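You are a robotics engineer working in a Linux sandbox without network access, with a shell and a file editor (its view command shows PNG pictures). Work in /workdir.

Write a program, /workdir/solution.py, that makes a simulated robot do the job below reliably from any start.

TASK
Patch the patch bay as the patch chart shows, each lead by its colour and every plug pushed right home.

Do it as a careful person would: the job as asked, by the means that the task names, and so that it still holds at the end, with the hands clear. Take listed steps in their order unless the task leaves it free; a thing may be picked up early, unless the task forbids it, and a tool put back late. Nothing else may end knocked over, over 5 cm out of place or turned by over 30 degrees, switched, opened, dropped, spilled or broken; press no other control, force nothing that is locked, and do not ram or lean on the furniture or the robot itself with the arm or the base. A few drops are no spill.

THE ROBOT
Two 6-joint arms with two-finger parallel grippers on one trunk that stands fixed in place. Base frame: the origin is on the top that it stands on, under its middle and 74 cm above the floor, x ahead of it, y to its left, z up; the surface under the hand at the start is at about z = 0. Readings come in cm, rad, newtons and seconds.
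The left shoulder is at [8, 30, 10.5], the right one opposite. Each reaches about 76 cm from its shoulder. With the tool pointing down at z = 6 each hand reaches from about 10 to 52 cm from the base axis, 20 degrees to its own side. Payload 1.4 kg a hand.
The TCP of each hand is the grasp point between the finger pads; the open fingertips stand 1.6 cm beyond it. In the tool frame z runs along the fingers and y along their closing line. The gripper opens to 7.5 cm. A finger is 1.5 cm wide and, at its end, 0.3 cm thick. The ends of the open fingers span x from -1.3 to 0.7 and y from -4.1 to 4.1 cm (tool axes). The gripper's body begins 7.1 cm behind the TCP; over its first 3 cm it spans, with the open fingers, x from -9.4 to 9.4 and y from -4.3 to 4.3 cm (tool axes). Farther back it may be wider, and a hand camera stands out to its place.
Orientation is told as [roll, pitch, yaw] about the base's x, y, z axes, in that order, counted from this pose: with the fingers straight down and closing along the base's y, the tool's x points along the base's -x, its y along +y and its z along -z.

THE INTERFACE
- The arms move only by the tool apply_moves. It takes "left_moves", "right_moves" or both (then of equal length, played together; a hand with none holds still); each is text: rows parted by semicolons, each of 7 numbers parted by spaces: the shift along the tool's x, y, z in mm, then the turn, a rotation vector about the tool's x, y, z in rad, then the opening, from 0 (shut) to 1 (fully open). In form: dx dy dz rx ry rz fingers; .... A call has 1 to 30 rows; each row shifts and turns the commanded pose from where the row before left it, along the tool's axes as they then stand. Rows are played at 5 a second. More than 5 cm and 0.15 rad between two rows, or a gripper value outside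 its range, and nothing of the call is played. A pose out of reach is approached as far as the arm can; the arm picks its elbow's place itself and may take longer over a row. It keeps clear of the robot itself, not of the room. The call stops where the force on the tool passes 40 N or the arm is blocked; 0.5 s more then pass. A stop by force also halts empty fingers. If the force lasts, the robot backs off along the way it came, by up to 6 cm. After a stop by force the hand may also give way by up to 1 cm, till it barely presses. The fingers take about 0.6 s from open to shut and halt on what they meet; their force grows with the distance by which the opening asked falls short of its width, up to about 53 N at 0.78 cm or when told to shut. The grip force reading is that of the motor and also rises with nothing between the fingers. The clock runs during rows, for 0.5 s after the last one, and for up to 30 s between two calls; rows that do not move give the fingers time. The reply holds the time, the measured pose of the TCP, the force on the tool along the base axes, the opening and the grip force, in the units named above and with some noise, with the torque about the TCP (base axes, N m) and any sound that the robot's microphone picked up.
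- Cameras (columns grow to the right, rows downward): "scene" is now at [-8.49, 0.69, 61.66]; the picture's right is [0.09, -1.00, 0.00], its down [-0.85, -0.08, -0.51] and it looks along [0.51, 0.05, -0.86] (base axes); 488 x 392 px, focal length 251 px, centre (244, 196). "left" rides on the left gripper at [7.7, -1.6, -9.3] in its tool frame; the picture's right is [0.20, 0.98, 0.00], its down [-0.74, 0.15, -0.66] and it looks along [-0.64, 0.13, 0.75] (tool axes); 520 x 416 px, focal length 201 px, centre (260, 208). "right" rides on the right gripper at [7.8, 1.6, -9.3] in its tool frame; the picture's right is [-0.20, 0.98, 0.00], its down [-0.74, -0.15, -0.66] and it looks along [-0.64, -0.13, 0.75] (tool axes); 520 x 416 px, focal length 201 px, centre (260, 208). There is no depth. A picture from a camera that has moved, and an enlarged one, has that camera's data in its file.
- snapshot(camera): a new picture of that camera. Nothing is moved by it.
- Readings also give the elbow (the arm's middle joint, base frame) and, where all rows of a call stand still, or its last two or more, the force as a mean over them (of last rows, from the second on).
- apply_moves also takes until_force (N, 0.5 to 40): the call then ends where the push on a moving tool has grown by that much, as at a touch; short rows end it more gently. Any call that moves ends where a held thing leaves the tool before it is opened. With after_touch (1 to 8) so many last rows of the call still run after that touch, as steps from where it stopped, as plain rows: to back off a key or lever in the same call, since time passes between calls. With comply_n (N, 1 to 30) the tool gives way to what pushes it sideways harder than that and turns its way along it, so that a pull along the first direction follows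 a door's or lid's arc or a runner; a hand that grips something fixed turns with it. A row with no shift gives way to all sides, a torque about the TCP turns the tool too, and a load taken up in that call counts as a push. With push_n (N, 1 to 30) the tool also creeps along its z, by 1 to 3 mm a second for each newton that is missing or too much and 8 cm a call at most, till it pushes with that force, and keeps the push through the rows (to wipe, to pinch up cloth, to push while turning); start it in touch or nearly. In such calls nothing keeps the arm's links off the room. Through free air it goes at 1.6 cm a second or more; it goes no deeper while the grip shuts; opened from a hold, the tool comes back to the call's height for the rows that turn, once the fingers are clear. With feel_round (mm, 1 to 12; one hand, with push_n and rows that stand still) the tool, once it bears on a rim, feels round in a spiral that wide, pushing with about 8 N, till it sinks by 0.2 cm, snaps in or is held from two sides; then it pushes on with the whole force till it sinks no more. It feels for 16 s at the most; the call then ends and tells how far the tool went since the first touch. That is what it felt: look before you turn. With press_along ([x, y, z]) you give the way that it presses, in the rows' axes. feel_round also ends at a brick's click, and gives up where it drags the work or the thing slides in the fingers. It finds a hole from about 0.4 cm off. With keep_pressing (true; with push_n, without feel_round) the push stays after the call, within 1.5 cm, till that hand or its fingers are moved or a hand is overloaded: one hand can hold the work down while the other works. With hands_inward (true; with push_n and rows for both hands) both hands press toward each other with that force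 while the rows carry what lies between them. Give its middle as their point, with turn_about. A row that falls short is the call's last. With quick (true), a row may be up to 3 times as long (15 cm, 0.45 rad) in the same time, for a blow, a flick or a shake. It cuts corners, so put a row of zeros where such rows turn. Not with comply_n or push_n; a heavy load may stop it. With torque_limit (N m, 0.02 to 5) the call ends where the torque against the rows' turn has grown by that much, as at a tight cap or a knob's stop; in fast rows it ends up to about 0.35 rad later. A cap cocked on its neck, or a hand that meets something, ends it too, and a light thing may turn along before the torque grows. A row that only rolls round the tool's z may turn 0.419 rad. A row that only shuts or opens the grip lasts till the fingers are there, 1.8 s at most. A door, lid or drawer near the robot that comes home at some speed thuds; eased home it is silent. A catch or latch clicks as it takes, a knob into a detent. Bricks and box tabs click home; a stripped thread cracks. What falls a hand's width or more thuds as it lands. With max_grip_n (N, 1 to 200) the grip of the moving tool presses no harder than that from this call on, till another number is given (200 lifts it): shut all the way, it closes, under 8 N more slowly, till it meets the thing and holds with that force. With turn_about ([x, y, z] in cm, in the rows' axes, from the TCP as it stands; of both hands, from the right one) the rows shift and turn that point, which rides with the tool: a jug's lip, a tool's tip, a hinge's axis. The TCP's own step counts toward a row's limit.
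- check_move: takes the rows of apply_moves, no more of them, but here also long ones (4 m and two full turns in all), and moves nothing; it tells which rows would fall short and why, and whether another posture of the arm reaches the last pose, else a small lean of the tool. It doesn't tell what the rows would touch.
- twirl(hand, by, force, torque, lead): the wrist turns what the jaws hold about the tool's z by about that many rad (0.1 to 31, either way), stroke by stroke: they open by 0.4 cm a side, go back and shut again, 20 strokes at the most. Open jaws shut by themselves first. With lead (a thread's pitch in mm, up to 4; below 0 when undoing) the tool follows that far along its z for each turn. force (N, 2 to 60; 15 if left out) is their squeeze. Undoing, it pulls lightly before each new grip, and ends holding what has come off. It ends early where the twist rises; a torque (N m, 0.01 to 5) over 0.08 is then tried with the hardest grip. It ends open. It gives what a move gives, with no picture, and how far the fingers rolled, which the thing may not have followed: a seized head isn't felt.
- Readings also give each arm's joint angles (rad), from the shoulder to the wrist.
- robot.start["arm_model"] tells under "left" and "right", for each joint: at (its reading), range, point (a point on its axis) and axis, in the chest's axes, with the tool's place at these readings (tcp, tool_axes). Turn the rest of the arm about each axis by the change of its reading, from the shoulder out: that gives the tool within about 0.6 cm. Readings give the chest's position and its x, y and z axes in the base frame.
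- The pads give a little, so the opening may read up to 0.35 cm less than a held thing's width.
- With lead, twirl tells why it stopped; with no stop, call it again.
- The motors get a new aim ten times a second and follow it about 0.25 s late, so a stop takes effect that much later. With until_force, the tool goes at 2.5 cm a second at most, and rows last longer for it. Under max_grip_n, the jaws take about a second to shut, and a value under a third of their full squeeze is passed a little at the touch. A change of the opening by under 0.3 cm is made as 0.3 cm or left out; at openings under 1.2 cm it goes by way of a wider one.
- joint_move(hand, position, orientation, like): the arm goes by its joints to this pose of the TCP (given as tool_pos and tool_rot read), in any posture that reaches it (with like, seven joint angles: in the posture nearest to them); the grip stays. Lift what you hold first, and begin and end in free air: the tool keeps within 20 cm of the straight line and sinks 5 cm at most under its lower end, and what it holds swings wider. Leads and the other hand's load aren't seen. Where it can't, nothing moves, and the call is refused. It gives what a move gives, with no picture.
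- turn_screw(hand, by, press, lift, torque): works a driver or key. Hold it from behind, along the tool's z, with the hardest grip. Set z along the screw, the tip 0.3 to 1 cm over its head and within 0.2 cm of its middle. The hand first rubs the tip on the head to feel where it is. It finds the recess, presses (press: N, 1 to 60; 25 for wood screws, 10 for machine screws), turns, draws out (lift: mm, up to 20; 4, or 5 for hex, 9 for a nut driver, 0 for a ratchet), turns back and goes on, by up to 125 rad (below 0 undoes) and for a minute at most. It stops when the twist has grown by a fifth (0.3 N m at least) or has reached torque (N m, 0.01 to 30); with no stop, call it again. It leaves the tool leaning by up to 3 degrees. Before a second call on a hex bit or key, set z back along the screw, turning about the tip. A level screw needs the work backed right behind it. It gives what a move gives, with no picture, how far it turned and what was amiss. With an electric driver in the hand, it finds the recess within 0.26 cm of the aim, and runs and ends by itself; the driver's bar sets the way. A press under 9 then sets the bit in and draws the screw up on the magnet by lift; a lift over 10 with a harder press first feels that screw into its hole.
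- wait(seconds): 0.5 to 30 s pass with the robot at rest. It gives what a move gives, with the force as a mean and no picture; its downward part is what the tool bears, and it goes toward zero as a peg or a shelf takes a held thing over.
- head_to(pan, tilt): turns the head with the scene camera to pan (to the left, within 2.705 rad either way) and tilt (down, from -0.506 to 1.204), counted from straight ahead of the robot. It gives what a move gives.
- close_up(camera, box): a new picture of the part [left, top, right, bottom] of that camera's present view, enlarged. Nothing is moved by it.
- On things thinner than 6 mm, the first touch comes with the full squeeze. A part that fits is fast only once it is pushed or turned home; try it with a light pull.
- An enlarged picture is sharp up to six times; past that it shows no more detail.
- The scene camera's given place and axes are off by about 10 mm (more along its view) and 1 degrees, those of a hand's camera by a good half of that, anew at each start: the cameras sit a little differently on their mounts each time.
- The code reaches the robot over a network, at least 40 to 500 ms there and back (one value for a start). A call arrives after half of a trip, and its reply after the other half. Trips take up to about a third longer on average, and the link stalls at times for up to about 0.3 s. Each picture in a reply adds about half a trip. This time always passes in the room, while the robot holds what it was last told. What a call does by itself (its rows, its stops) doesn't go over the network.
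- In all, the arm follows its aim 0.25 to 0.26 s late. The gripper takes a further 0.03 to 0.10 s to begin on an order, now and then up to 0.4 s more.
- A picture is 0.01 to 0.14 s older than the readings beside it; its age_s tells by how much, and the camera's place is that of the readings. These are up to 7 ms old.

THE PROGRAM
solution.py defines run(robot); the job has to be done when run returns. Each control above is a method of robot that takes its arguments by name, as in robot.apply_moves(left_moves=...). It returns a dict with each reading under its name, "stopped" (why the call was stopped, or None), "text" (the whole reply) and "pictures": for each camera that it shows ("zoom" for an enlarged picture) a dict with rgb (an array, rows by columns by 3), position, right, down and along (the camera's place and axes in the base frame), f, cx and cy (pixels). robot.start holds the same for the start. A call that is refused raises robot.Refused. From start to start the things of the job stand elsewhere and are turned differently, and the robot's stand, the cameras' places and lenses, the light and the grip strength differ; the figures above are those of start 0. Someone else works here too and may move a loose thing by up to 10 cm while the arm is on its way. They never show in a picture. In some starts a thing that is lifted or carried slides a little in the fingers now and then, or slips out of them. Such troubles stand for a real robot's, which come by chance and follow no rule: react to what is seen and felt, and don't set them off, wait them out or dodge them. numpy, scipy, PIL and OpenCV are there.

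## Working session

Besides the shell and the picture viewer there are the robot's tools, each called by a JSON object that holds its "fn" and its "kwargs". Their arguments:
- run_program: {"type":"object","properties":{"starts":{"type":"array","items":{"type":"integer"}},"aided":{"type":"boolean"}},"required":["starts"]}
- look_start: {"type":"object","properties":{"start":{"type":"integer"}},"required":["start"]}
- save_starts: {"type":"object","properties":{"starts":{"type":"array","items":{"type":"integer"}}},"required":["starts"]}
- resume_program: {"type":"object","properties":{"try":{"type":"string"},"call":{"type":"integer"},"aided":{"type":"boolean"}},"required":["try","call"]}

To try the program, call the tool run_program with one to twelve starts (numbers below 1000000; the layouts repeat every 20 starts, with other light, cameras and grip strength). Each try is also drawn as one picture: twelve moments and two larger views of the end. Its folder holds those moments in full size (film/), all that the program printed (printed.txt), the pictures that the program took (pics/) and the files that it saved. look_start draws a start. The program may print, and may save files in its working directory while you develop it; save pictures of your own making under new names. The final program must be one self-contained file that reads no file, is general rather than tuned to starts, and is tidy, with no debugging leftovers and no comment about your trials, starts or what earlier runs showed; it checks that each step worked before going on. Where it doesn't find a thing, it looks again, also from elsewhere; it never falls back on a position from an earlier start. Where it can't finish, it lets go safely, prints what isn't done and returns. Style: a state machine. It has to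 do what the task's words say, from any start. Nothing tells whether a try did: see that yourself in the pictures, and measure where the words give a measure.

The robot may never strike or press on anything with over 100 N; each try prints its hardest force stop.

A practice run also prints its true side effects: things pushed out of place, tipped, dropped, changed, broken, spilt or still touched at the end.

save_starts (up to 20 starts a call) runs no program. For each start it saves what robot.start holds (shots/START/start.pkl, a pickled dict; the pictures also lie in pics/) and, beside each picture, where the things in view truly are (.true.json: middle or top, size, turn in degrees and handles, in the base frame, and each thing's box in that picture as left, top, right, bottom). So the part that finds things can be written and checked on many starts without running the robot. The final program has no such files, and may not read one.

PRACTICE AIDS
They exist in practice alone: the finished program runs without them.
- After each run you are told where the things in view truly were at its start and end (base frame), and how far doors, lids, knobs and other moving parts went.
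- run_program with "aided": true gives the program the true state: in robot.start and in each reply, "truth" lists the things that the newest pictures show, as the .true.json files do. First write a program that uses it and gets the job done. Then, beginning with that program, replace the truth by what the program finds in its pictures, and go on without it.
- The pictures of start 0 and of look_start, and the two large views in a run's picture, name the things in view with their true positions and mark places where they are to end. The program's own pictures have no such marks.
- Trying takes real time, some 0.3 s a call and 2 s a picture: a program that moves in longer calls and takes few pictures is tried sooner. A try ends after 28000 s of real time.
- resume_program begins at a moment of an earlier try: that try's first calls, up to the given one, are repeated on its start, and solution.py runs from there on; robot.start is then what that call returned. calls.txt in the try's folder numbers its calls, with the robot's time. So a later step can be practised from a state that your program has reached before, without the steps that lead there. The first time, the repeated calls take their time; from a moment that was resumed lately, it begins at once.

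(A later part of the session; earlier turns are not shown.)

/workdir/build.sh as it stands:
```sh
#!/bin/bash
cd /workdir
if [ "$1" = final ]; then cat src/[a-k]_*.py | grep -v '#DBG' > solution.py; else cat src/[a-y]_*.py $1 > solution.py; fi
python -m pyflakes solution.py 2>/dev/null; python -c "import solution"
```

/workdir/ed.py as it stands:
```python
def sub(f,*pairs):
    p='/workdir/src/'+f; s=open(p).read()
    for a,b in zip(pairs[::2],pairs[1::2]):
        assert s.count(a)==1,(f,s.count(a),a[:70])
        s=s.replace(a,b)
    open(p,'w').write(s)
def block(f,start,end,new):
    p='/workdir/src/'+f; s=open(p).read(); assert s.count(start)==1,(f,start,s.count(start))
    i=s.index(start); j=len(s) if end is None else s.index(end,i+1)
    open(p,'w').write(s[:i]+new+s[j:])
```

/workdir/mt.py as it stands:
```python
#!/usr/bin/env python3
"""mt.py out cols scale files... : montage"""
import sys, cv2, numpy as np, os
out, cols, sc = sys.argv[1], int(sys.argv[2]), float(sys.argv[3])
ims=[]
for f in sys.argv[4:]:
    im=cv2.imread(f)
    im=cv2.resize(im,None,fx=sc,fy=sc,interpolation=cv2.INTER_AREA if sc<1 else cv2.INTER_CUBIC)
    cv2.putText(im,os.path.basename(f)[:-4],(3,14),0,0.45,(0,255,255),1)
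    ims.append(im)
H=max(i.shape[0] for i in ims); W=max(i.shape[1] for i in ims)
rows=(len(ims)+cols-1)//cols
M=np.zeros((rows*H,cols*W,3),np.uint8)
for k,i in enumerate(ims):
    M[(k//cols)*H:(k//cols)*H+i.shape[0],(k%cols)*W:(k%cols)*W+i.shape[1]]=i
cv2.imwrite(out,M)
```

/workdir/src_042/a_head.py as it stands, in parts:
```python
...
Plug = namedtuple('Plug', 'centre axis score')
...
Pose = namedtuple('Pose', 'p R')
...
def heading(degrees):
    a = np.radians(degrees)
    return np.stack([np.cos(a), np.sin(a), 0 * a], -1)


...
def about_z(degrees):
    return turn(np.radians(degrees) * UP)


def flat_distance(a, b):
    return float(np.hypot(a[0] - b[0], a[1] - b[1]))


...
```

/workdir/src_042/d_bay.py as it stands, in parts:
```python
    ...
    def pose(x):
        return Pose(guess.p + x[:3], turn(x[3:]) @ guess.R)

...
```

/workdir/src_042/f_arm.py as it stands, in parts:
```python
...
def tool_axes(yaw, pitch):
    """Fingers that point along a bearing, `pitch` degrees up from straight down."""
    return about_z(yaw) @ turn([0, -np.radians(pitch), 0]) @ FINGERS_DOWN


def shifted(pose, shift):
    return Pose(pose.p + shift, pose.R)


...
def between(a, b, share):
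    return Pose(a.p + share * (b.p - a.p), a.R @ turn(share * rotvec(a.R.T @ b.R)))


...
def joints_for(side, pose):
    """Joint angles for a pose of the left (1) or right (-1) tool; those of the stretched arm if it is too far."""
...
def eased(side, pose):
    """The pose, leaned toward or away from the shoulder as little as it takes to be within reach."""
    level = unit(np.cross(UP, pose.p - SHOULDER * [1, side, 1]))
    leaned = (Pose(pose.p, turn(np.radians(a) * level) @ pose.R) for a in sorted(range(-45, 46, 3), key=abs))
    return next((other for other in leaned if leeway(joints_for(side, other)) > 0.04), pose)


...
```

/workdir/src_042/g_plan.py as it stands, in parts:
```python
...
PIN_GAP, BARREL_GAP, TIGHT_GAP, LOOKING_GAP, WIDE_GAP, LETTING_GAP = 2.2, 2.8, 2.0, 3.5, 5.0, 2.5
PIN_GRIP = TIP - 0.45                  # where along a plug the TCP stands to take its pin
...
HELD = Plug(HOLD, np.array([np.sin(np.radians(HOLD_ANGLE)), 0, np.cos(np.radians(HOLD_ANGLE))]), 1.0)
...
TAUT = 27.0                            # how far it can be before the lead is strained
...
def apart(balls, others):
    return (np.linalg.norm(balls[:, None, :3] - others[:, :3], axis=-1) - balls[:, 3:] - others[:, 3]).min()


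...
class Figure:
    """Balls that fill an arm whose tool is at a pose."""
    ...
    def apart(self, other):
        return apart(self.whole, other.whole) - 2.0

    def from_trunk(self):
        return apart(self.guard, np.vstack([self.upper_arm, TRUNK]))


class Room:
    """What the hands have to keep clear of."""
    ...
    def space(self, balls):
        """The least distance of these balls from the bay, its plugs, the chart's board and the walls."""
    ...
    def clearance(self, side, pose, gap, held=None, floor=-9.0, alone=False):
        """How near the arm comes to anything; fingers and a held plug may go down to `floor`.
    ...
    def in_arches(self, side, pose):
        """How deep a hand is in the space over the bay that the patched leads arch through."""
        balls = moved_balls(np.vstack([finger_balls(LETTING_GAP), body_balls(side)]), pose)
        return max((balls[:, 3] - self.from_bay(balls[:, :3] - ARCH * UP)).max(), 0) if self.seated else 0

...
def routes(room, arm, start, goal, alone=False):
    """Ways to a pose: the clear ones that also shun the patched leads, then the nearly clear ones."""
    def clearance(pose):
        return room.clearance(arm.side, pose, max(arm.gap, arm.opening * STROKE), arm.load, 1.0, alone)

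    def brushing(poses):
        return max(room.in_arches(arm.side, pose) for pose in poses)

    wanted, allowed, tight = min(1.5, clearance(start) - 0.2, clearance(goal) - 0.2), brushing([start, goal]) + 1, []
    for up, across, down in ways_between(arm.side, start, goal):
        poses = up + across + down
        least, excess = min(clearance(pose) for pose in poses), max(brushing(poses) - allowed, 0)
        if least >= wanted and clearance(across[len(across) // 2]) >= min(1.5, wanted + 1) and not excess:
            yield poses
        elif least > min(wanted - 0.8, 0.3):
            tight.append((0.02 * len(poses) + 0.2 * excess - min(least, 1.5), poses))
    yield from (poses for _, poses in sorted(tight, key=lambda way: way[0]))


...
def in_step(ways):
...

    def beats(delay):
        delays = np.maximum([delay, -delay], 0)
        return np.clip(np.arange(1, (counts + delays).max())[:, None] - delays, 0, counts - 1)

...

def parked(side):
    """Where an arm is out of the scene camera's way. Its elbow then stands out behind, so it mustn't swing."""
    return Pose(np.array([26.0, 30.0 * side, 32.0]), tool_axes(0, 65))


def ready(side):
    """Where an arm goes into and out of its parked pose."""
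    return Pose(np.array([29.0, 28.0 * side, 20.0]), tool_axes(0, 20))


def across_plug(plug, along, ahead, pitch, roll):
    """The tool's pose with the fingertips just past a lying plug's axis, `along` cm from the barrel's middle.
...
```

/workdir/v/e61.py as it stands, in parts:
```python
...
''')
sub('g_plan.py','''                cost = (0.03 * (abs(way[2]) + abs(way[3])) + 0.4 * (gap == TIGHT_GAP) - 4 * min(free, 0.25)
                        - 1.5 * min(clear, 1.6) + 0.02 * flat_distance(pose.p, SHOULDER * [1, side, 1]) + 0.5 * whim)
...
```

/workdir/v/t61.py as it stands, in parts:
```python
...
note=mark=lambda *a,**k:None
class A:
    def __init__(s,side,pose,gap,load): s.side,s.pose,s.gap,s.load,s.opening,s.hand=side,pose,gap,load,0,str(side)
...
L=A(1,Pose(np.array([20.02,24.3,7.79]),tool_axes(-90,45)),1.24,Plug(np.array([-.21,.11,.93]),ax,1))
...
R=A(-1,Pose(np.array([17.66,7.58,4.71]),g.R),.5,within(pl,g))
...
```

```bash
cd /workdir && sed -i 's/^class A:/class A:\n    give=Arm.give/' v/t61.py && python v/t61.py
```

```text
-15
[28.53  6.06 18.12]
1 [17.66  7.58  4.71] [20.43 23.43  8.28] [-0.03 -0.67 -0.74] rears 11.3 apart 1.2 clear 2.9 arch 0.0 [-0.09 -0.43  2.38  1.3   0.84 -1.66]
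2 [18.2   5.09  5.74] [20.83 22.56  8.77] [-0.05 -0.63 -0.78] rears 12.3 apart 3.0 clear 4.0 arch 0.0 [ 0.02 -0.42  2.34  1.26  0.89 -1.48]
3 [18.75  2.6   6.77] [21.24 21.69  9.27] [-0.06 -0.59 -0.81] rears 13.5 apart 4.8 clear 4.8 arch 0.0 [ 0.12 -0.4   2.3   1.23  0.94 -1.31]
4 [19.3   0.11  7.8 ] [21.64 20.83  9.76] [-0.07 -0.54 -0.84] rears 14.8 apart 6.5 clear 4.3 arch 0.0 [ 0.21 -0.37  2.25  1.2   0.99 -1.17]
5 [19.84 -2.38  8.83] [22.05 19.96 10.25] [-0.07 -0.5  -0.86] rears 16.2 apart 8.3 clear 3.9 arch 0.0 [ 0.29 -0.34  2.2   1.19  1.05 -1.03]
6 [20.38 -4.87  9.86] [22.45 19.09 10.74] [-0.06 -0.46 -0.89] rears 17.8 apart 9.6 clear 3.8 arch 0.0 [ 0.36 -0.31  2.16  1.18  1.1  -0.91]
7 [20.93 -7.37 10.88] [22.86 18.22 11.23] [-0.05 -0.42 -0.91] rears 19.4 apart 10.6 clear 3.8 arch 0.0 [ 0.42 -0.27  2.11  1.17  1.16 -0.8 ]
8 [21.47 -9.86 11.91] [23.26 17.35 11.73] [-0.04 -0.38 -0.93] rears 21.1 apart 11.8 clear 4.0 arch 0.0 [ 0.48 -0.24  2.06  1.17  1.21 -0.69]
9 [ 22.02 -12.35  12.94] [23.67 16.48 12.22] [-0.02 -0.34 -0.94] rears 22.9 apart 13.0 clear 4.2 arch 0.0 [ 0.53 -0.21  2.01  1.17  1.26 -0.58]
10 [ 22.56 -14.84  13.97] [24.07 15.61 12.71] [ 0.01 -0.3  -0.95] rears 24.7 apart 14.4 clear 4.5 arch 0.0 [ 0.58 -0.18  1.97  1.17  1.32 -0.49]
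11 [ 23.11 -17.33  15.  ] [24.48 14.75 13.2 ] [ 0.03 -0.27 -0.96] rears 26.5 apart 15.9 clear 4.9 arch 0.0 [ 0.62 -0.15  1.92  1.18  1.37 -0.39]
12 [ 23.11 -17.33  15.  ] [24.88 13.88 13.69] [ 0.07 -0.24 -0.97] rears 25.6 apart 14.9 clear 5.3 arch 0.0 [ 0.66 -0.12  1.88  1.18  1.42 -0.3 ]
13 [ 23.11 -17.33  15.  ] [25.29 13.01 14.19] [ 0.1  -0.22 -0.97] rears 24.8 apart 14.0 clear 5.6 arch 0.0 [ 0.69 -0.1   1.84  1.18  1.47 -0.21]
14 [ 23.11 -17.33  15.  ] [25.69 12.14 14.68] [ 0.14 -0.2  -0.97] rears 23.9 apart 13.2 clear 6.0 arch 0.0 [ 0.72 -0.08  1.8   1.18  1.51 -0.12]
15 [ 23.11 -17.33  15.  ] [26.1  11.27 15.17] [ 0.18 -0.18 -0.97] rears 23.1 apart 12.6 clear 6.3 arch 0.0 [ 0.75 -0.06  1.76  1.18  1.56 -0.03]
16 [ 23.11 -17.33  15.  ] [26.5  10.4  15.66] [ 0.22 -0.17 -0.96] rears 22.3 apart 12.0 clear 6.6 arch 0.0 [ 0.78 -0.04  1.73  1.17  1.61  0.05]
17 [ 23.11 -17.33  15.  ] [26.91  9.54 16.15] [ 0.27 -0.16 -0.95] rears 21.5 apart 11.6 clear 6.8 arch 0.0 [ 0.8  -0.03  1.71  1.16  1.65  0.13]
18 [ 23.11 -17.33  15.  ] [27.31  8.67 16.65] [ 0.31 -0.16 -0.94] rears 20.7 apart 11.3 clear 7.0 arch 0.0 [ 0.82 -0.03  1.68  1.15  1.69  0.21]
19 [ 23.11 -17.33  15.  ] [27.72  7.8  17.14] [ 0.35 -0.16 -0.92] rears 20.0 apart 11.1 clear 7.0 arch 0.0 [ 0.84 -0.02  1.66  1.13  1.73  0.29]
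20 [ 23.11 -17.33  15.  ] [28.12  6.93 17.63] [ 0.4  -0.16 -0.9 ] rears 19.4 apart 10.9 clear 6.8 arch 0.0 [ 0.86 -0.02  1.65  1.11  1.76  0.37]
21 [ 23.11 -17.33  15.  ] [28.53  6.06 18.12] [ 0.44 -0.17 -0.88] rears 18.7 apart 10.6 clear 6.6 arch 0.0 [ 0.87 -0.02  1.65  1.08  1.8   0.45]
```

```bash
cd /workdir && grep -n "edges" runs/042_start122/log.txt; cat > v/t62.py <<'EOF'
exec(open('/workdir/v/t61.py').read().split("room=Room")[0])
L.pose,L.gap,L.load=parked(1),3.5,None
R.pose,R.gap,R.load=Pose(np.array([29.85,-26.81,7.72]),tool_axes(65,0)),1.27,HELD
room=Room({1:L,-1:R}); room.bay=Pose(np.array([31.34,-0.07,5.8]),about_z(28.1)); room.edges=[(55,.02),(-90,0)]
room.seated={(0,2):'y',(1,4):'y',(1,2):'r',(0,0):'r',(0,1):'b',(1,0):'b',(1,1):'g',(0,4):'g'}
pl=Plug(np.array([14.3,-5.2,.7]),heading(142),1); pose=across_plug(pl,PIN_GRIP,1,0,-20); print(pose.p,pose.R[:,2]); pose=across_plug(pl,PIN_GRIP,1,0,20) if abs(pose.R[0,2]+.21)>.05 else pose
hovers = [eased(1, shifted(pose, pose.R @ [x, 0, z])) for x, z in ((-3.5, -7), (0, -7), (2, -7), (0, -11))]
h=max(hovers, key=lambda hover: min(room.clearance(1, hover, LOOKING_GAP), 1.5)); print(h.p)
for w in itertools.islice(routes(room,L,ready(1),h),2):
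  for k,l in enumerate(w,1):
    fl=Figure(1,l,3.5)
    print(k,l.p,l.R[:,2],'clear %.1f'%room.clearance(1,l,3.5),'trunk %.1f'%fl.from_trunk(),'space %.1f %.1f'%(room.space(fl.ends),room.space(fl.body)),'arch %.1f'%room.in_arches(1,l),joints_for(1,l))
EOF
python v/t62.py; ls runs/042_start122/film
```

```text
13:edges ((48.25 -0.00) (-90.00 0.00)) board [57.22  2.9  13.5 ] [ 0.9  -0.05 -0.43]
[10.84 -2.89  1.55] [ 0.21  0.27 -0.94]
[15.45 -2.67  8.13]
1 [27.87 25.44 19.01] [ 0.32 -0.05 -0.95] clear 8.2 trunk 8.2 space 14.4 18.0 arch 0.0 [ 0.18 -0.29  1.8   1.29  1.58  0.13]
2 [26.74 22.89 18.02] [ 0.29 -0.1  -0.95] clear 8.1 trunk 8.1 space 11.9 17.3 arch 0.0 [ 0.28 -0.3   1.85  1.28  1.55  0.17]
3 [25.61 20.33 17.03] [ 0.26 -0.15 -0.95] clear 8.2 trunk 8.2 space 9.5 15.7 arch 0.0 [ 0.38 -0.3   1.89  1.25  1.53  0.22]
4 [24.48 17.78 16.04] [ 0.22 -0.19 -0.96] clear 7.5 trunk 8.6 space 7.5 14.3 arch 0.0 [ 0.48 -0.29  1.92  1.22  1.5   0.26]
5 [23.35 15.22 15.05] [ 0.17 -0.22 -0.96] clear 5.8 trunk 9.2 space 5.8 12.9 arch 0.0 [ 0.58 -0.26  1.95  1.18  1.48  0.31]
6 [22.23 12.66 14.06] [ 0.12 -0.25 -0.96] clear 3.7 trunk 9.9 space 3.7 11.5 arch 0.9 [ 0.67 -0.22  1.96  1.14  1.45  0.35]
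7 [21.1  10.11 13.08] [ 0.07 -0.27 -0.96] clear 3.1 trunk 10.7 space 3.1 9.7 arch 2.2 [ 0.76 -0.16  1.96  1.1   1.42  0.38]
8 [19.97  7.55 12.09] [ 0.02 -0.29 -0.96] clear 1.7 trunk 10.3 space 1.7 7.8 arch 2.9 [ 0.83 -0.1   1.95  1.06  1.39  0.41]
9 [18.84  5.   11.1 ] [-0.04 -0.29 -0.95] clear 1.9 trunk 8.6 space 1.9 6.2 arch 2.9 [ 0.91 -0.02  1.92  1.03  1.35  0.42]
10 [17.71  2.44 10.11] [-0.1  -0.29 -0.95] clear 2.9 trunk 6.9 space 2.9 4.8 arch 1.9 [0.97 0.07 1.87 1.   1.32 0.44]
11 [16.58 -0.11  9.12] [-0.16 -0.29 -0.95] clear 3.3 trunk 5.5 space 3.9 3.7 arch 1.5 [1.03 0.17 1.81 0.99 1.29 0.44]
12 [15.45 -2.67  8.13] [-0.21 -0.27 -0.94] clear 3.0 trunk 4.3 space 4.8 3.4 arch 2.4 [1.08 0.27 1.73 0.99 1.25 0.44]
1 [27.87 25.44 19.08] [ 0.32 -0.05 -0.95] clear 8.2 trunk 8.2 space 14.5 18.0 arch 0.0 [ 0.18 -0.29  1.8   1.3   1.58  0.13]
2 [26.74 22.89 18.17] [ 0.29 -0.1  -0.95] clear 8.1 trunk 8.1 space 12.0 17.4 arch 0.0 [ 0.28 -0.3   1.84  1.28  1.55  0.17]
3 [25.61 20.33 17.25] [ 0.26 -0.15 -0.95] clear 8.3 trunk 8.3 space 9.6 15.9 arch 0.0 [ 0.38 -0.3   1.88  1.26  1.53  0.22]
4 [24.48 17.78 16.33] [ 0.22 -0.19 -0.96] clear 7.7 trunk 8.6 space 7.7 14.6 arch 0.0 [ 0.48 -0.28  1.91  1.23  1.5   0.26]
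5 [23.35 15.22 15.42] [ 0.17 -0.22 -0.96] clear 6.0 trunk 9.2 space 6.0 13.2 arch 0.0 [ 0.58 -0.26  1.93  1.2   1.48  0.31]
6 [22.23 12.66 14.5 ] [ 0.12 -0.25 -0.96] clear 4.0 trunk 9.9 space 4.0 11.9 arch 0.7 [ 0.67 -0.22  1.94  1.16  1.45  0.35]
7 [21.1  10.11 13.58] [ 0.07 -0.27 -0.96] clear 3.4 trunk 10.8 space 3.4 10.2 arch 2.2 [ 0.76 -0.16  1.94  1.12  1.42  0.38]
8 [19.97  7.55 12.67] [ 0.02 -0.29 -0.96] clear 2.1 trunk 10.3 space 2.1 8.4 arch 2.6 [ 0.83 -0.1   1.92  1.09  1.39  0.41]
9 [18.84  5.   11.75] [-0.04 -0.29 -0.95] clear 2.3 trunk 8.6 space 2.3 6.9 arch 2.2 [ 0.91 -0.02  1.9   1.06  1.35  0.42]
10 [17.71  2.44 10.83] [-0.1  -0.29 -0.95] clear 3.4 trunk 7.0 space 3.4 5.5 arch 1.9 [0.97 0.07 1.85 1.03 1.32 0.44]
11 [16.58 -0.11  9.92] [-0.16 -0.29 -0.95] clear 4.1 trunk 5.5 space 4.4 4.5 arch 0.9 [1.03 0.16 1.79 1.02 1.29 0.44]
12 [15.45 -2.67  9.  ] [-0.21 -0.27 -0.94] clear 3.7 trunk 4.3 space 5.2 4.1 arch 1.8 [1.08 0.27 1.7  1.02 1.25 0.44]
13 [15.45 -2.67  8.13] [-0.21 -0.27 -0.94] clear 3.0 trunk 4.3 space 4.8 3.4 arch 2.4 [1.08 0.27 1.73 0.99 1.25 0.44]
00_0s.png
01_44s.png
02_101s.png
03_172s.png
04_277s.png
05_433s.png
06_600s.png
07_783s.png
08_965s.png
09_1192s.png
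10_1468s.png
11_1759s.png
```

```bash
cd /workdir && awk '/===== ENTER blue \(1 0\)/{c++} c==1' runs/042_start120/log.txt | head -150 | cut -c1-200
```

```text
===== ENTER blue (1 0) 245.40
follow 0.95 stayed
  pic 40 jack
jack True 6.10 0.26 tip [-0.5   0.39  7.24] root [-0.62  0.26 10.23] skew [ 1.87 -1.31  0.  ]
  mv 249.3 r [33.39  9.77 13.23] lag [-0.22 -0.24  0.32] F [4 7 3] gap 1.26
follow 0.96 stayed
  pic 41 held
held unclear 0.84 0.96
follow 0.92 stayed
  pic 42 jack
jack True 4.10 0.06 tip [0.25 0.21 2.22] root [0.24 0.21 5.22] skew [ 1.5  -1.27  0.01]
  mv 252.4 r [33.22  9.63 11.58] lag [-0.25  0.02  0.46] F [4 8 3] gap 1.26
follow 0.96 stayed
  pic 43 jack
jack True 4.80 0.12 tip [0.19 0.02 0.55] root [0.18 0.01 3.55] skew [ 1.51 -1.15  0.  ]
  mv 255.2 r [33.15  9.61 10.15] lag [-0.12 -0.01  0.1 ] F [1 4 2] gap 1.26
follow 0.85 stayed
  pic 44 jack
jack True 10.10 0.05 tip [ 0.09  0.05 -0.85] root [0.08 0.02 2.15] skew [ 1.62 -1.17  0.  ]
===== PRESS blue (1 0) 255.20
  mv 259.9 r [33.    9.52  8.83] lag [-2.19 -2.79 -5.21] F [-4 -5 10] gap 1.25
follow 0.94 stayed
  pic 45 jack
jack True 9.20 0.31 tip [ 0.1   0.08 -1.96] root [0.09 0.04 1.04] skew [ 2.26 -1.51  0.  ]
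press 14  1.06 1.90
  mv 264.2 r [32.89  9.5   7.91] lag [-2.98 -3.86 -6.83] F [-3 -4 17] gap 1.26
follow 0.65 stayed
  pic 46 jack
jack True 9.10 0.16 tip [ 0.09  0.09 -2.77] root [0.08 0.05 0.23] skew [ 2.52 -1.73  0.  ]
press 18  1.87 2.72
  mv 268.6 r [32.88  9.47  7.77] lag [-3.41 -4.31 -7.48] F [-4 -6 18] gap 1.26
follow 0.29 0.75 0.71 [0.07 0.   0.15] MOVED
  pic 47 jack
jack True 9.10 0.05 tip [ 0.1   0.1  -3.05] root [ 0.09  0.06 -0.05] skew [ 2.53 -1.7   0.  ]
press 20  1.98 2.98
===== REGRIP blue (1 0) 268.60
  mv 271.8 r [33.09  9.67  8.16] lag [-0.21 -0.2  -0.39] F [-5 -8 -5] gap 1.26
  mv 273.2 r [33.09  9.65  8.19] lag [-0.21 -0.18 -0.42] F [-1 -1  0] gap 2.46
  pic 48 jack
jack True 9.10 0.13 skew [ 1.71 -1.18  0.  ]
  mv 275.5 r [33.03  9.61  8.35] lag [-0.15  0.02  0.47] F [4 5 2] gap 2.46
  mv 277.6 r [33.02  9.78  8.44] lag [-0.08 -0.17  0.36] F [4 6 1] gap 1.26
  pic 49 jack
jack True 9.70 0.13 skew [ 1.66 -1.21  0.  ]
follow 0.30 0.89 0.80 [-0.1  -0.03 -0.05] MOVED
  pic 50 jack
jack True 9.70 0.00 tip [ 0.05  0.04 -2.71] root [0.07 0.01 0.29] skew [ 1.66 -1.22  0.  ]
===== PRESS blue (1 0) 277.60
  mv 283.4 r [33.05  9.65  8.  ] lag [-2.58 -3.18 -5.65] F [-2 -5 12] gap 1.26
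follow 0.58 stayed
  pic 51 jack
jack True 9.10 0.39 tip [ 0.12  0.17 -2.8 ] root [0.07 0.12 0.2 ] skew [ 2.23 -1.55  0.  ]
press 14  2.17 2.74
  mv 287.7 r [32.98  9.56  7.79] lag [-3.28 -4.27 -7.02] F [-4 -4 16] gap 1.26
follow 0.49 0.76 0.72 [ 0.04 -0.06  0.13] MOVED
  pic 52 jack
jack True 9.10 0.16 tip [ 0.14  0.11 -3.06] root [ 0.11  0.07 -0.06] skew [ 2.57 -1.71  0.  ]
press 18  2.17 2.99
  mv 292.3 r [32.96  9.51  7.69] lag [-3.71 -4.69 -7.43] F [-4 -4 18] gap 1.26
follow 0.10 0.84 0.81 [-0.12  0.02 -0.33] MOVED
  pic 53 jack
jack True 9.10 0.06 tip [ 0.13  0.21 -2.81] root [0.03 0.05 0.18] skew [ 2.6  -1.77  0.  ]
press 20  2.17 2.79
===== PULL blue (1 0) 292.30
  mv 295.5 r [33.17  9.75  8.11] lag [-0.21 -0.24 -0.42] F [3 6 5] gap 1.26
  mv 298.3 r [32.4   9.62  8.96] lag [0.62 0.38 4.58] F [ -5  -8 -18] gap 1.27
  mv 299.9 r [32.47  9.54  8.82] lag [-0.07  0.08  0.14] F [ 6 11  4] gap 1.27
  mv 303.3 r [32.37  9.4  10.28] lag [0.74 0.53 6.28] F [ -6  -9 -24] gap 1.33
  mv 304.9 r [32.25  9.7   9.44] lag [ 0.12 -0.3   0.84] F [ 8 15  3] gap 1.27
SETBACK PULL the blue plug doesn't come out
===== RECOVER blue (1 0) 304.90
  mv 306.0 l [25.76 29.98 31.92] lag [-0.01 -0.11 -0.02] F [-1 -3 -1] gap 2.50
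  mv 307.0 r [32.29  9.68  9.37] lag [ 0.02 -0.01  0.05] F [ 5 10  6] gap 1.27
  mv 309.3 r [32.25  9.73  9.37] lag [ 0.06 -0.06  0.05] F [0 1 1] gap 2.47
  mv 310.9 r [30.63  8.74 13.55] lag [-0.35 -0.07  0.78] F [ 0 -2 -2] gap 2.47
  mv 316.3 r [ 25.5  -30.43  32.29] lag [ 0.37  0.44 -0.27] F [ 0 -2  2] gap 2.47
===== SURVEY blue (1 0) 316.30
scene bay [34.05 -0.52  5.77] 0.80 20.90
  pic 54 bay
===== REVISIT blue (1 0) 316.30
  mv 321.9 l [24.35  9.61 17.98] lag [ 0.16 -0.69  0.16] F [2 1 0] gap 3.48
search 3 17.30 23.30 12.90 [0.89 0.44 0.56] [-2.74 -0.05  2.5 ]
  pic 55 panel
  mv 325.3 l [31.68 10.27 18.09] lag [ 0.36 -0.22  0.06] F [-2  0 -2] gap 3.48
  pic 56 jack
jack True 10.40 0.23 skew [ 2.55 -0.05  0.  ]
  mv 328.8 l [31.78 10.13 12.62] lag [-0.04 -0.09 -0.51] F [1 0 2] gap 3.48
  pic 57 jack
jack True 11.30 0.05 skew [ 2.62  0.18 -0.  ]
  mv 331.5 l [31.76  9.9  10.42] lag [-0.11  0.13 -0.49] F [0 0 2] gap 3.48
  pic 58 jack
jack True 11.20 0.15 skew [ 2.55  0.17 -0.  ]
  mv 334.2 l [31.61  9.87  8.41] lag [-0.11  0.09 -0.48] F [1 0 2] gap 3.48
  mv 335.6 l [31.61  9.86  8.35] lag [-0.11  0.1  -0.42] F [1 0 4] gap 1.26
  pic 59 jack
jack True 11.60 0.03 skew [ 2.54  0.14 -0.  ]
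follow 0.00 0.90 0.71 [-0.69  0.03 -0.67] MOVED
  pic 60 jack
jack True 11.60 0.00 tip [ 0.23 -0.05 -1.88] root [0.27 0.04 1.12] skew [ 2.54  0.13 -0.  ]
===== PRESS blue (1 0) 335.60
  mv 341.2 l [31.57  9.93  7.51] lag [-3.38  2.33 -3.86] F [-2 -2 19] gap 1.25
follow 0.12 0.89 0.71 [-0.18  0.01 -0.21] MOVED
  pic 61 jack
jack True 9.60 0.24 tip [ 0.13  0.06 -2.38] root [0.11 0.   0.62] skew [ 2.44 -0.35  0.01]
press 14  1.75 2.33
  mv 345.9 l [31.39 10.11  7.15] lag [-4.39  2.99 -4.72] F [-2 -1 21] gap 1.26
follow 0.91 stayed
  pic 62 jack
jack True 10.30 0.42 tip [ 0.21  0.03 -2.43] root [0.14 0.   0.57] skew [ 1.85 -0.94  0.02]
press 18  1.80 2.36
  mv 350.1 l [31.29 10.18  6.87] lag [-4.9   3.35 -4.99] F [-2 -2 23] gap 1.26
follow 0.51 stayed
  pic 63 jack
jack True 9.30 0.32 tip [ 0.23  0.02 -2.44] root [ 0.17 -0.01  0.56] skew [ 1.41 -1.39  0.04]
press 20  1.81 2.36
===== PULL blue (1 0) 350.10
  mv 352.8 l [31.74  9.93  7.66] lag [-0.45  0.25 -0.79] F [-3  3  3] gap 1.26
  mv 355.4 l [31.44 10.   12.98] lag [ 0.1  -0.22  0.7 ] F [ 0  0 -2] gap 1.26
  mv 356.5 l [31.45 10.02 12.95] lag [-0.01 -0.02  0.03] F [-1  0  0] gap 1.26
SETBACK PULL the blue plug doesn't go home
===== RECOVER blue (1 0) 356.50
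  mv 357.5 r [ 25.46 -30.41  32.24] lag [ 0.05 -0.04 -0.03] F [ 2  3 -3] gap 2.47
  mv 358.5 l [31.43 10.   12.95] lag [0.01 0.   0.  ] F [0 0 0] gap 1.26
===== AIM blue (1 0) 358.50
  mv 361.2 l [25.57 14.1  17.08] lag [-0.22  0.3  -0.17] F [ 2 -2  1] gap 1.26
follow 0.48 0.89 0.72 [0.02 0.02 0.02] MOVED
  pic 64 held
held [-0.38  0.07 -0.2 ] [30.8  -0.27] tip [1.98 0.05 3.76] 0.98 (49 54 61 73 74 62 48 45)
search 3 17.20 23.20 12.90 [-0.01 -0.63  0.51] [-2.54  0.77  0.18]
  pic 65 panel
  mv 365.9 l [31.6  10.52 16.8 ] lag [ 0.54 -0.51  0.27] F [-4  1 -4] gap 1.26
follow 0.91 stayed
  pic 66 held
held [-0.27  0.04 -0.37] [30.13 -0.26] tip [2.04 0.02 3.6 ] 0.81 (52 55 67 82 83 65 55 49)
```

```bash
cd /workdir && rm -f v/a.png && python mt.py v/a.png 4 0.65 runs/042_start120/m04[4-9]_*.jpg runs/042_start120/m05[0-9]_*.jpg runs/042_start120/m06[0-3]_*.jpg
```

```text
(no output)
```

View /workdir/v/a.png

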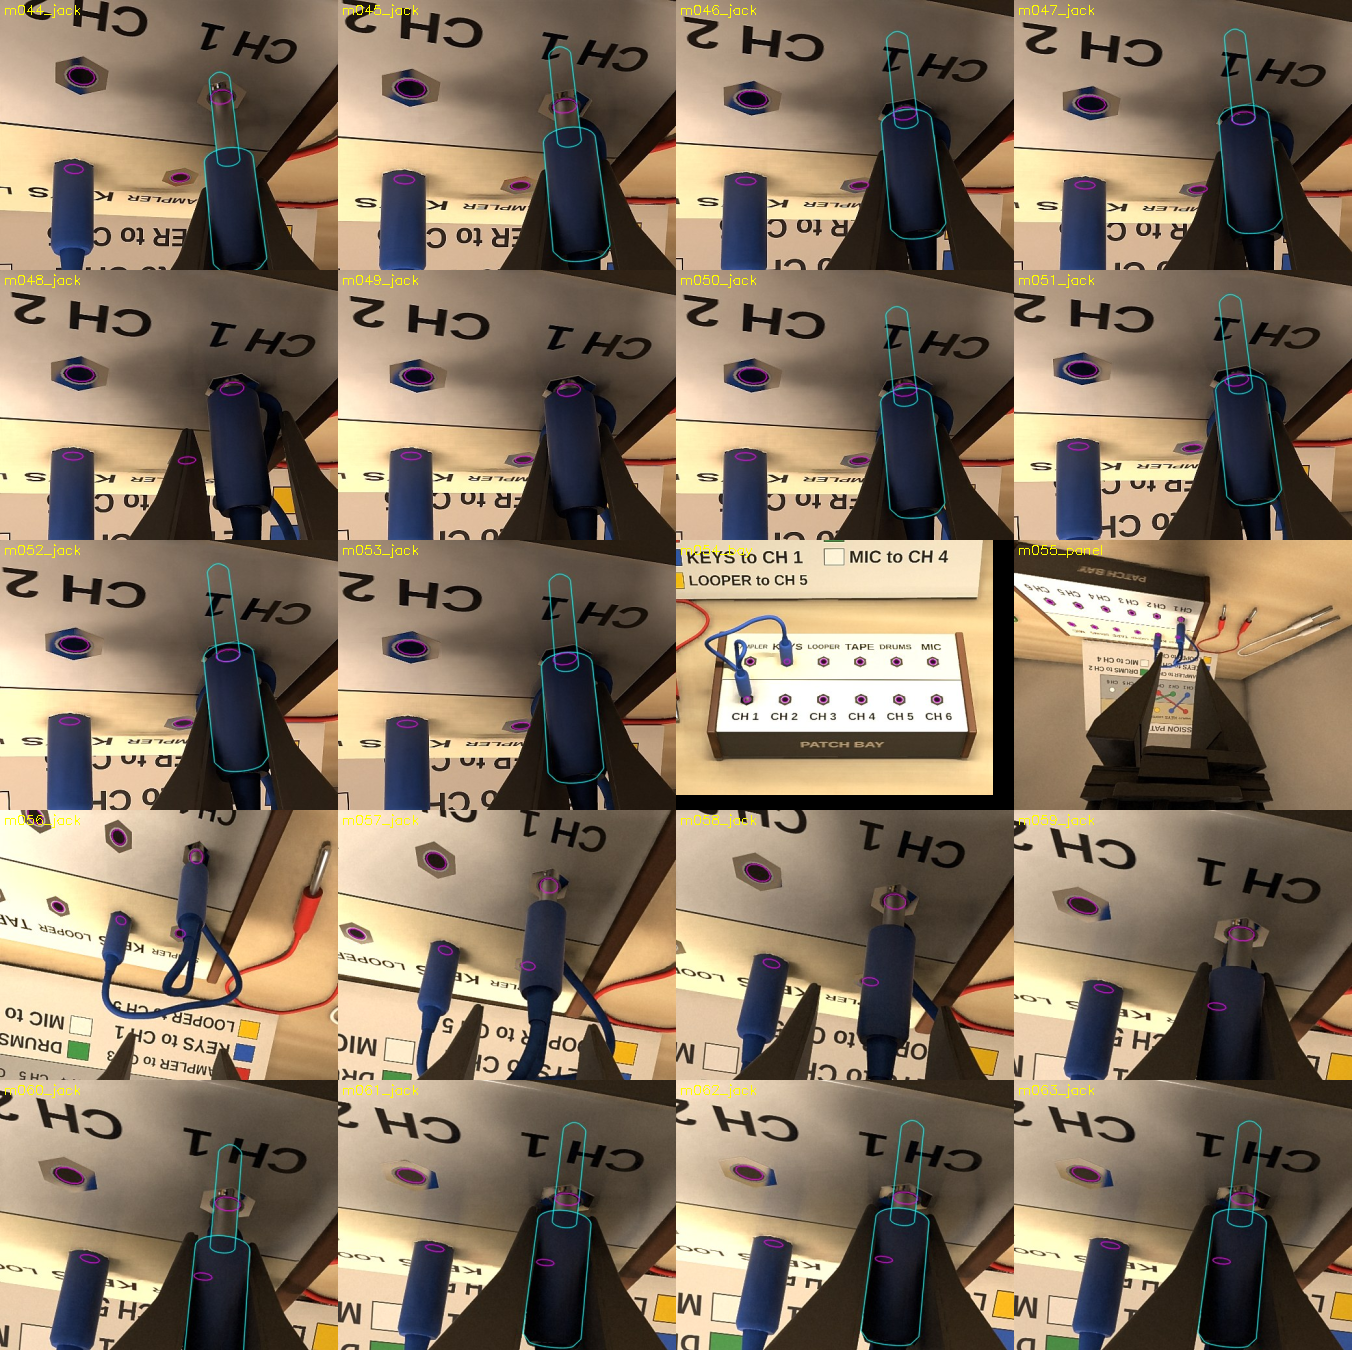

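```bash
cd /workdir && cat > v/e62.py <<'EOF'
from ed import *
block('g_plan.py','''    def beats(delay):''','''def parked(side):''','''    def beats(delay, slowed):
        """How far along its way each hand is after each row. The one that has less to go may be slowed to arrive last."""
        delays = np.maximum([delay, -delay], 0)
        rows = (counts + delays).max()
        paces = (counts - 1) / (rows - 1 - delays) if slowed else 1
        return np.clip((np.arange(1, rows)[:, None] - delays) * paces, 0, counts - 1)

    def merit(timing):
        pairs = np.rint(beats(*timing)).astype(int)
        gap = min(figures[0][i].apart(figures[1][j]) for i, j in pairs)
        slack = TAUT - max(np.linalg.norm(rears[0][i] - rears[1][j]) for i, j in pairs)
        return min(gap, 3) + 0.5 * min(slack, 8) + 2 * min(gap, slack, 0.5) - 0.02 * abs(timing[0])

    best = beats(*max(itertools.product(range(1 - counts[0], counts[1]), (True, False)), key=merit))
    return {arm: [between(poses[int(k)], poses[int(np.ceil(k))], k % 1) for k in order]
            for (arm, poses), order in zip(ways.items(), best.T)}


''')
sub('g_plan.py','''    def brushing(poses):
        return max(room.in_arches(arm.side, pose) for pose in poses)

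    wanted, allowed, tight = min(1.5, clearance(start) - 0.2, clearance(goal) - 0.2), brushing([start, goal]) + 1, []
''','''    def brushing(pose):
        """How much deeper the hand is among the patched leads than it has to be so near the way's ends."""
        needed = max(depth - 0.25 * flat_distance(pose.p, end.p) for end, depth in ends)
        return max(room.in_arches(arm.side, pose) - max(needed, 0) - 1, 0)

    ends = [(end, room.in_arches(arm.side, end)) for end in (start, goal)]
    wanted, tight = min(1.5, clearance(start) - 0.2, clearance(goal) - 0.2), []
''','max(brushing(poses) - allowed, 0)','max(brushing(pose) for pose in poses)')
EOF
PYTHONPATH=. python v/e62.py; python v/t61.py | cut -c1-110; python v/t62.py | cut -c1-120 | head -20; ./build.sh; timeout 500 python v/mock.py "[8,17,2]" 0.15 2>&1 | tail -8 | cut -c1-400
```

```text
-15
[28.53  6.06 18.12]
1 [17.91  6.45  5.18] [20.02 24.3   7.79] [ 0.   -0.71 -0.71] rears 12.6 apart 4.5 clear 1.9 arch 0.0 [-0.21 -
2 [18.16  5.32  5.65] [20.43 23.43  8.28] [-0.03 -0.67 -0.74] rears 12.7 apart 4.3 clear 2.9 arch 0.0 [-0.09 -
3 [18.4   4.18  6.11] [20.83 22.56  8.77] [-0.05 -0.63 -0.78] rears 12.9 apart 4.2 clear 4.0 arch 0.0 [ 0.02 -
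4 [18.65  3.05  6.58] [21.24 21.69  9.27] [-0.06 -0.59 -0.81] rears 13.1 apart 4.2 clear 4.8 arch 0.0 [ 0.12 -
5 [18.9   1.92  7.05] [21.64 20.83  9.76] [-0.07 -0.54 -0.84] rears 13.3 apart 3.9 clear 4.3 arch 0.0 [ 0.21 -
6 [19.15  0.79  7.52] [22.05 19.96 10.25] [-0.07 -0.5  -0.86] rears 13.5 apart 3.8 clear 3.9 arch 0.0 [ 0.29 -
7 [19.39 -0.35  7.98] [22.45 19.09 10.74] [-0.06 -0.46 -0.89] rears 13.8 apart 3.7 clear 3.8 arch 0.0 [ 0.36 -
8 [19.64 -1.48  8.45] [22.86 18.22 11.23] [-0.05 -0.42 -0.91] rears 14.0 apart 3.8 clear 3.8 arch 0.0 [ 0.42 -
9 [19.89 -2.61  8.92] [23.26 17.35 11.73] [-0.04 -0.38 -0.93] rears 14.3 apart 3.9 clear 4.0 arch 0.0 [ 0.48 -
10 [20.14 -3.74  9.39] [23.67 16.48 12.22] [-0.02 -0.34 -0.94] rears 14.5 apart 4.1 clear 4.2 arch 0.0 [ 0.53 
11 [20.38 -4.87  9.86] [24.07 15.61 12.71] [ 0.01 -0.3  -0.95] rears 14.8 apart 4.4 clear 4.5 arch 0.0 [ 0.58 
12 [20.63 -6.01 10.32] [24.48 14.75 13.2 ] [ 0.03 -0.27 -0.96] rears 15.1 apart 4.8 clear 4.9 arch 0.0 [ 0.62 
13 [20.88 -7.14 10.79] [24.88 13.88 13.69] [ 0.07 -0.24 -0.97] rears 15.4 apart 5.2 clear 5.3 arch 0.0 [ 0.66 
14 [21.13 -8.27 11.26] [25.29 13.01 14.19] [ 0.1  -0.22 -0.97] rears 15.8 apart 5.7 clear 5.6 arch 0.0 [ 0.69 
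15 [21.38 -9.4  11.73] [25.69 12.14 14.68] [ 0.14 -0.2  -0.97] rears 16.1 apart 6.3 clear 6.0 arch 0.0 [ 0.72 
16 [ 21.62 -10.54  12.19] [26.1  11.27 15.17] [ 0.18 -0.18 -0.97] rears 16.4 apart 6.8 clear 6.3 arch 0.0 [ 0.
17 [ 21.87 -11.67  12.66] [26.5  10.4  15.66] [ 0.22 -0.17 -0.96] rears 16.8 apart 7.3 clear 6.6 arch 0.0 [ 0.
18 [ 22.12 -12.8   13.13] [26.91  9.54 16.15] [ 0.27 -0.16 -0.95] rears 17.2 apart 7.9 clear 6.8 arch 0.0 [ 0.
19 [ 22.37 -13.93  13.6 ] [27.31  8.67 16.65] [ 0.31 -0.16 -0.94] rears 17.5 apart 8.7 clear 7.0 arch 0.0 [ 0.
20 [ 22.61 -15.07  14.06] [27.72  7.8  17.14] [ 0.35 -0.16 -0.92] rears 17.9 apart 9.4 clear 7.0 arch 0.0 [ 0.
21 [ 22.86 -16.2   14.53] [28.12  6.93 17.63] [ 0.4  -0.16 -0.9 ] rears 18.3 apart 10.0 clear 6.8 arch 0.0 [ 0
22 [ 23.11 -17.33  15.  ] [28.53  6.06 18.12] [ 0.44 -0.17 -0.88] rears 18.7 apart 10.6 clear 6.6 arch 0.0 [ 0
[10.84 -2.89  1.55] [ 0.21  0.27 -0.94]
[15.45 -2.67  8.13]
1 [27.87 25.44 19.62] [ 0.32 -0.05 -0.95] clear 8.2 trunk 8.2 space 14.8 18.0 arch 0.0 [ 0.18 -0.28  1.77  1.32  1.58  0
2 [26.74 22.89 19.25] [ 0.29 -0.1  -0.95] clear 8.3 trunk 8.3 space 12.6 17.5 arch 0.0 [ 0.28 -0.29  1.79  1.32  1.55  0
3 [25.61 20.33 18.88] [ 0.26 -0.15 -0.95] clear 8.5 trunk 8.5 space 10.6 17.0 arch 0.0 [ 0.38 -0.28  1.8   1.32  1.53  0
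4 [24.48 17.78 18.5 ] [ 0.22 -0.19 -0.96] clear 9.0 trunk 9.0 space 9.1 16.6 arch 0.0 [ 0.48 -0.27  1.81  1.31  1.5   0.
5 [23.35 15.22 18.12] [ 0.17 -0.22 -0.96] clear 7.9 trunk 9.6 space 7.9 15.8 arch 0.0 [ 0.58 -0.24  1.81  1.3   1.48  0.
6 [22.23 12.66 17.75] [ 0.12 -0.25 -0.96] clear 6.5 trunk 10.3 space 6.5 15.0 arch 0.0 [ 0.67 -0.2   1.8   1.29  1.45  0
7 [21.1  10.11 17.38] [ 0.07 -0.27 -0.96] clear 5.9 trunk 11.1 space 5.9 13.7 arch 0.1 [ 0.76 -0.15  1.77  1.27  1.42  0
8 [19.97  7.55 17.  ] [ 0.02 -0.29 -0.96] clear 5.0 trunk 10.2 space 5.0 12.6 arch 0.8 [ 0.83 -0.09  1.74  1.26  1.39  0
9 [18.84  5.   16.62] [-0.04 -0.29 -0.95] clear 5.5 trunk 8.6 space 5.5 11.6 arch 0.1 [ 0.91 -0.02  1.7   1.25  1.35  0.
10 [17.71  2.44 16.25] [-0.1  -0.29 -0.95] clear 7.0 trunk 7.0 space 7.0 10.8 arch 0.0 [0.97 0.07 1.63 1.25 1.32 0.44]
11 [16.58 -0.11 15.88] [-0.16 -0.29 -0.95] clear 5.5 trunk 5.5 space 8.2 10.4 arch 0.0 [1.03 0.16 1.55 1.26 1.29 0.44]
12 [15.45 -2.67 15.5 ] [-0.21 -0.27 -0.94] clear 4.3 trunk 4.3 space 9.4 10.0 arch 0.0 [1.08 0.26 1.45 1.28 1.25 0.44]
13 [15.45 -2.67 13.04] [-0.21 -0.27 -0.94] clear 4.3 trunk 4.3 space 7.7 7.7 arch 0.0 [1.08 0.26 1.56 1.18 1.25 0.44]
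14 [15.45 -2.67 10.59] [-0.21 -0.27 -0.94] clear 4.4 trunk 4.4 space 6.1 5.5 arch 0.2 [1.08 0.26 1.65 1.09 1.25 0.44]
15 [15.45 -2.67  8.13] [-0.21 -0.27 -0.94] clear 3.0 trunk 4.3 space 4.8 3.4 arch 2.4 [1.08 0.27 1.73 0.99 1.25 0.44]
1 [27.87 25.44 19.83] [ 0.32 -0.05 -0.95] clear 8.2 trunk 8.2 space 14.9 18.1 arch 0.0 [ 0.18 -0.28  1.76  1.33  1.58  0
2 [26.74 22.89 19.67] [ 0.29 -0.1  -0.95] clear 8.3 trunk 8.3 space 12.8 17.5 arch 0.0 [ 0.28 -0.28  1.77  1.34  1.55  0
3 [25.61 20.33 19.5 ] [ 0.26 -0.15 -0.95] clear 8.6 trunk 8.6 space 11.0 17.1 arch 0.0 [ 0.38 -0.27  1.77  1.34  1.53  0
8 1809 41s Not done: red in back jack 1, red in front jack 3 [("PICK: the red plug isn't under the hand", 8), ('TAKE: a move was cut short: the force', 4), ('The blue plug has come out of its jack.', 3), ("TAKE: the left hand doesn't get round the yellow plug", 1)]
17 2378 89s Not done: blue in back jack 2, blue in front jack 1, white in back jack 6, white in front jack 4 [('SEARCH: no white plug is in view and within reach', 18), ("PICK: the blue plug isn't under the hand", 4), ("PICK: the yellow plug isn't under the hand", 3), ('APPROACH: the green plug lies where the right hand cannot ta', 2)]
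2 914 25s All leads are patched. [("PICK: the yellow plug isn't under the hand", 1), ('TAKE: a move was cut short: the force', 1), ('OFFER: a move was cut short: the force', 1), ("TAKE: the right hand doesn't get round the red plug", 1)]
Counter({'SURVEY': 121, 'APPROACH': 112, 'PICK': 106, 'RECOVER': 66, 'SHIFT': 54, 'OFFER': 44, 'TAKE': 42, 'AIM': 39, 'PRESS': 39, 'ENTER': 37, 'RELEASE': 36, 'DRAW': 20, 'SEARCH': 20, 'REVISIT': 6, 'SET_UP': 3, 'REGRIP': 3, 'PULL': 3, 'FREE': 2})
wall Counter()
[[ 2.16  2.25  6.24 10.81 11.26]
 [17.39 17.79 19.1  19.58 20.88]]
```

```bash
cd /workdir && ./build.sh && cp -r src src_043
```

```text
(no output)
```

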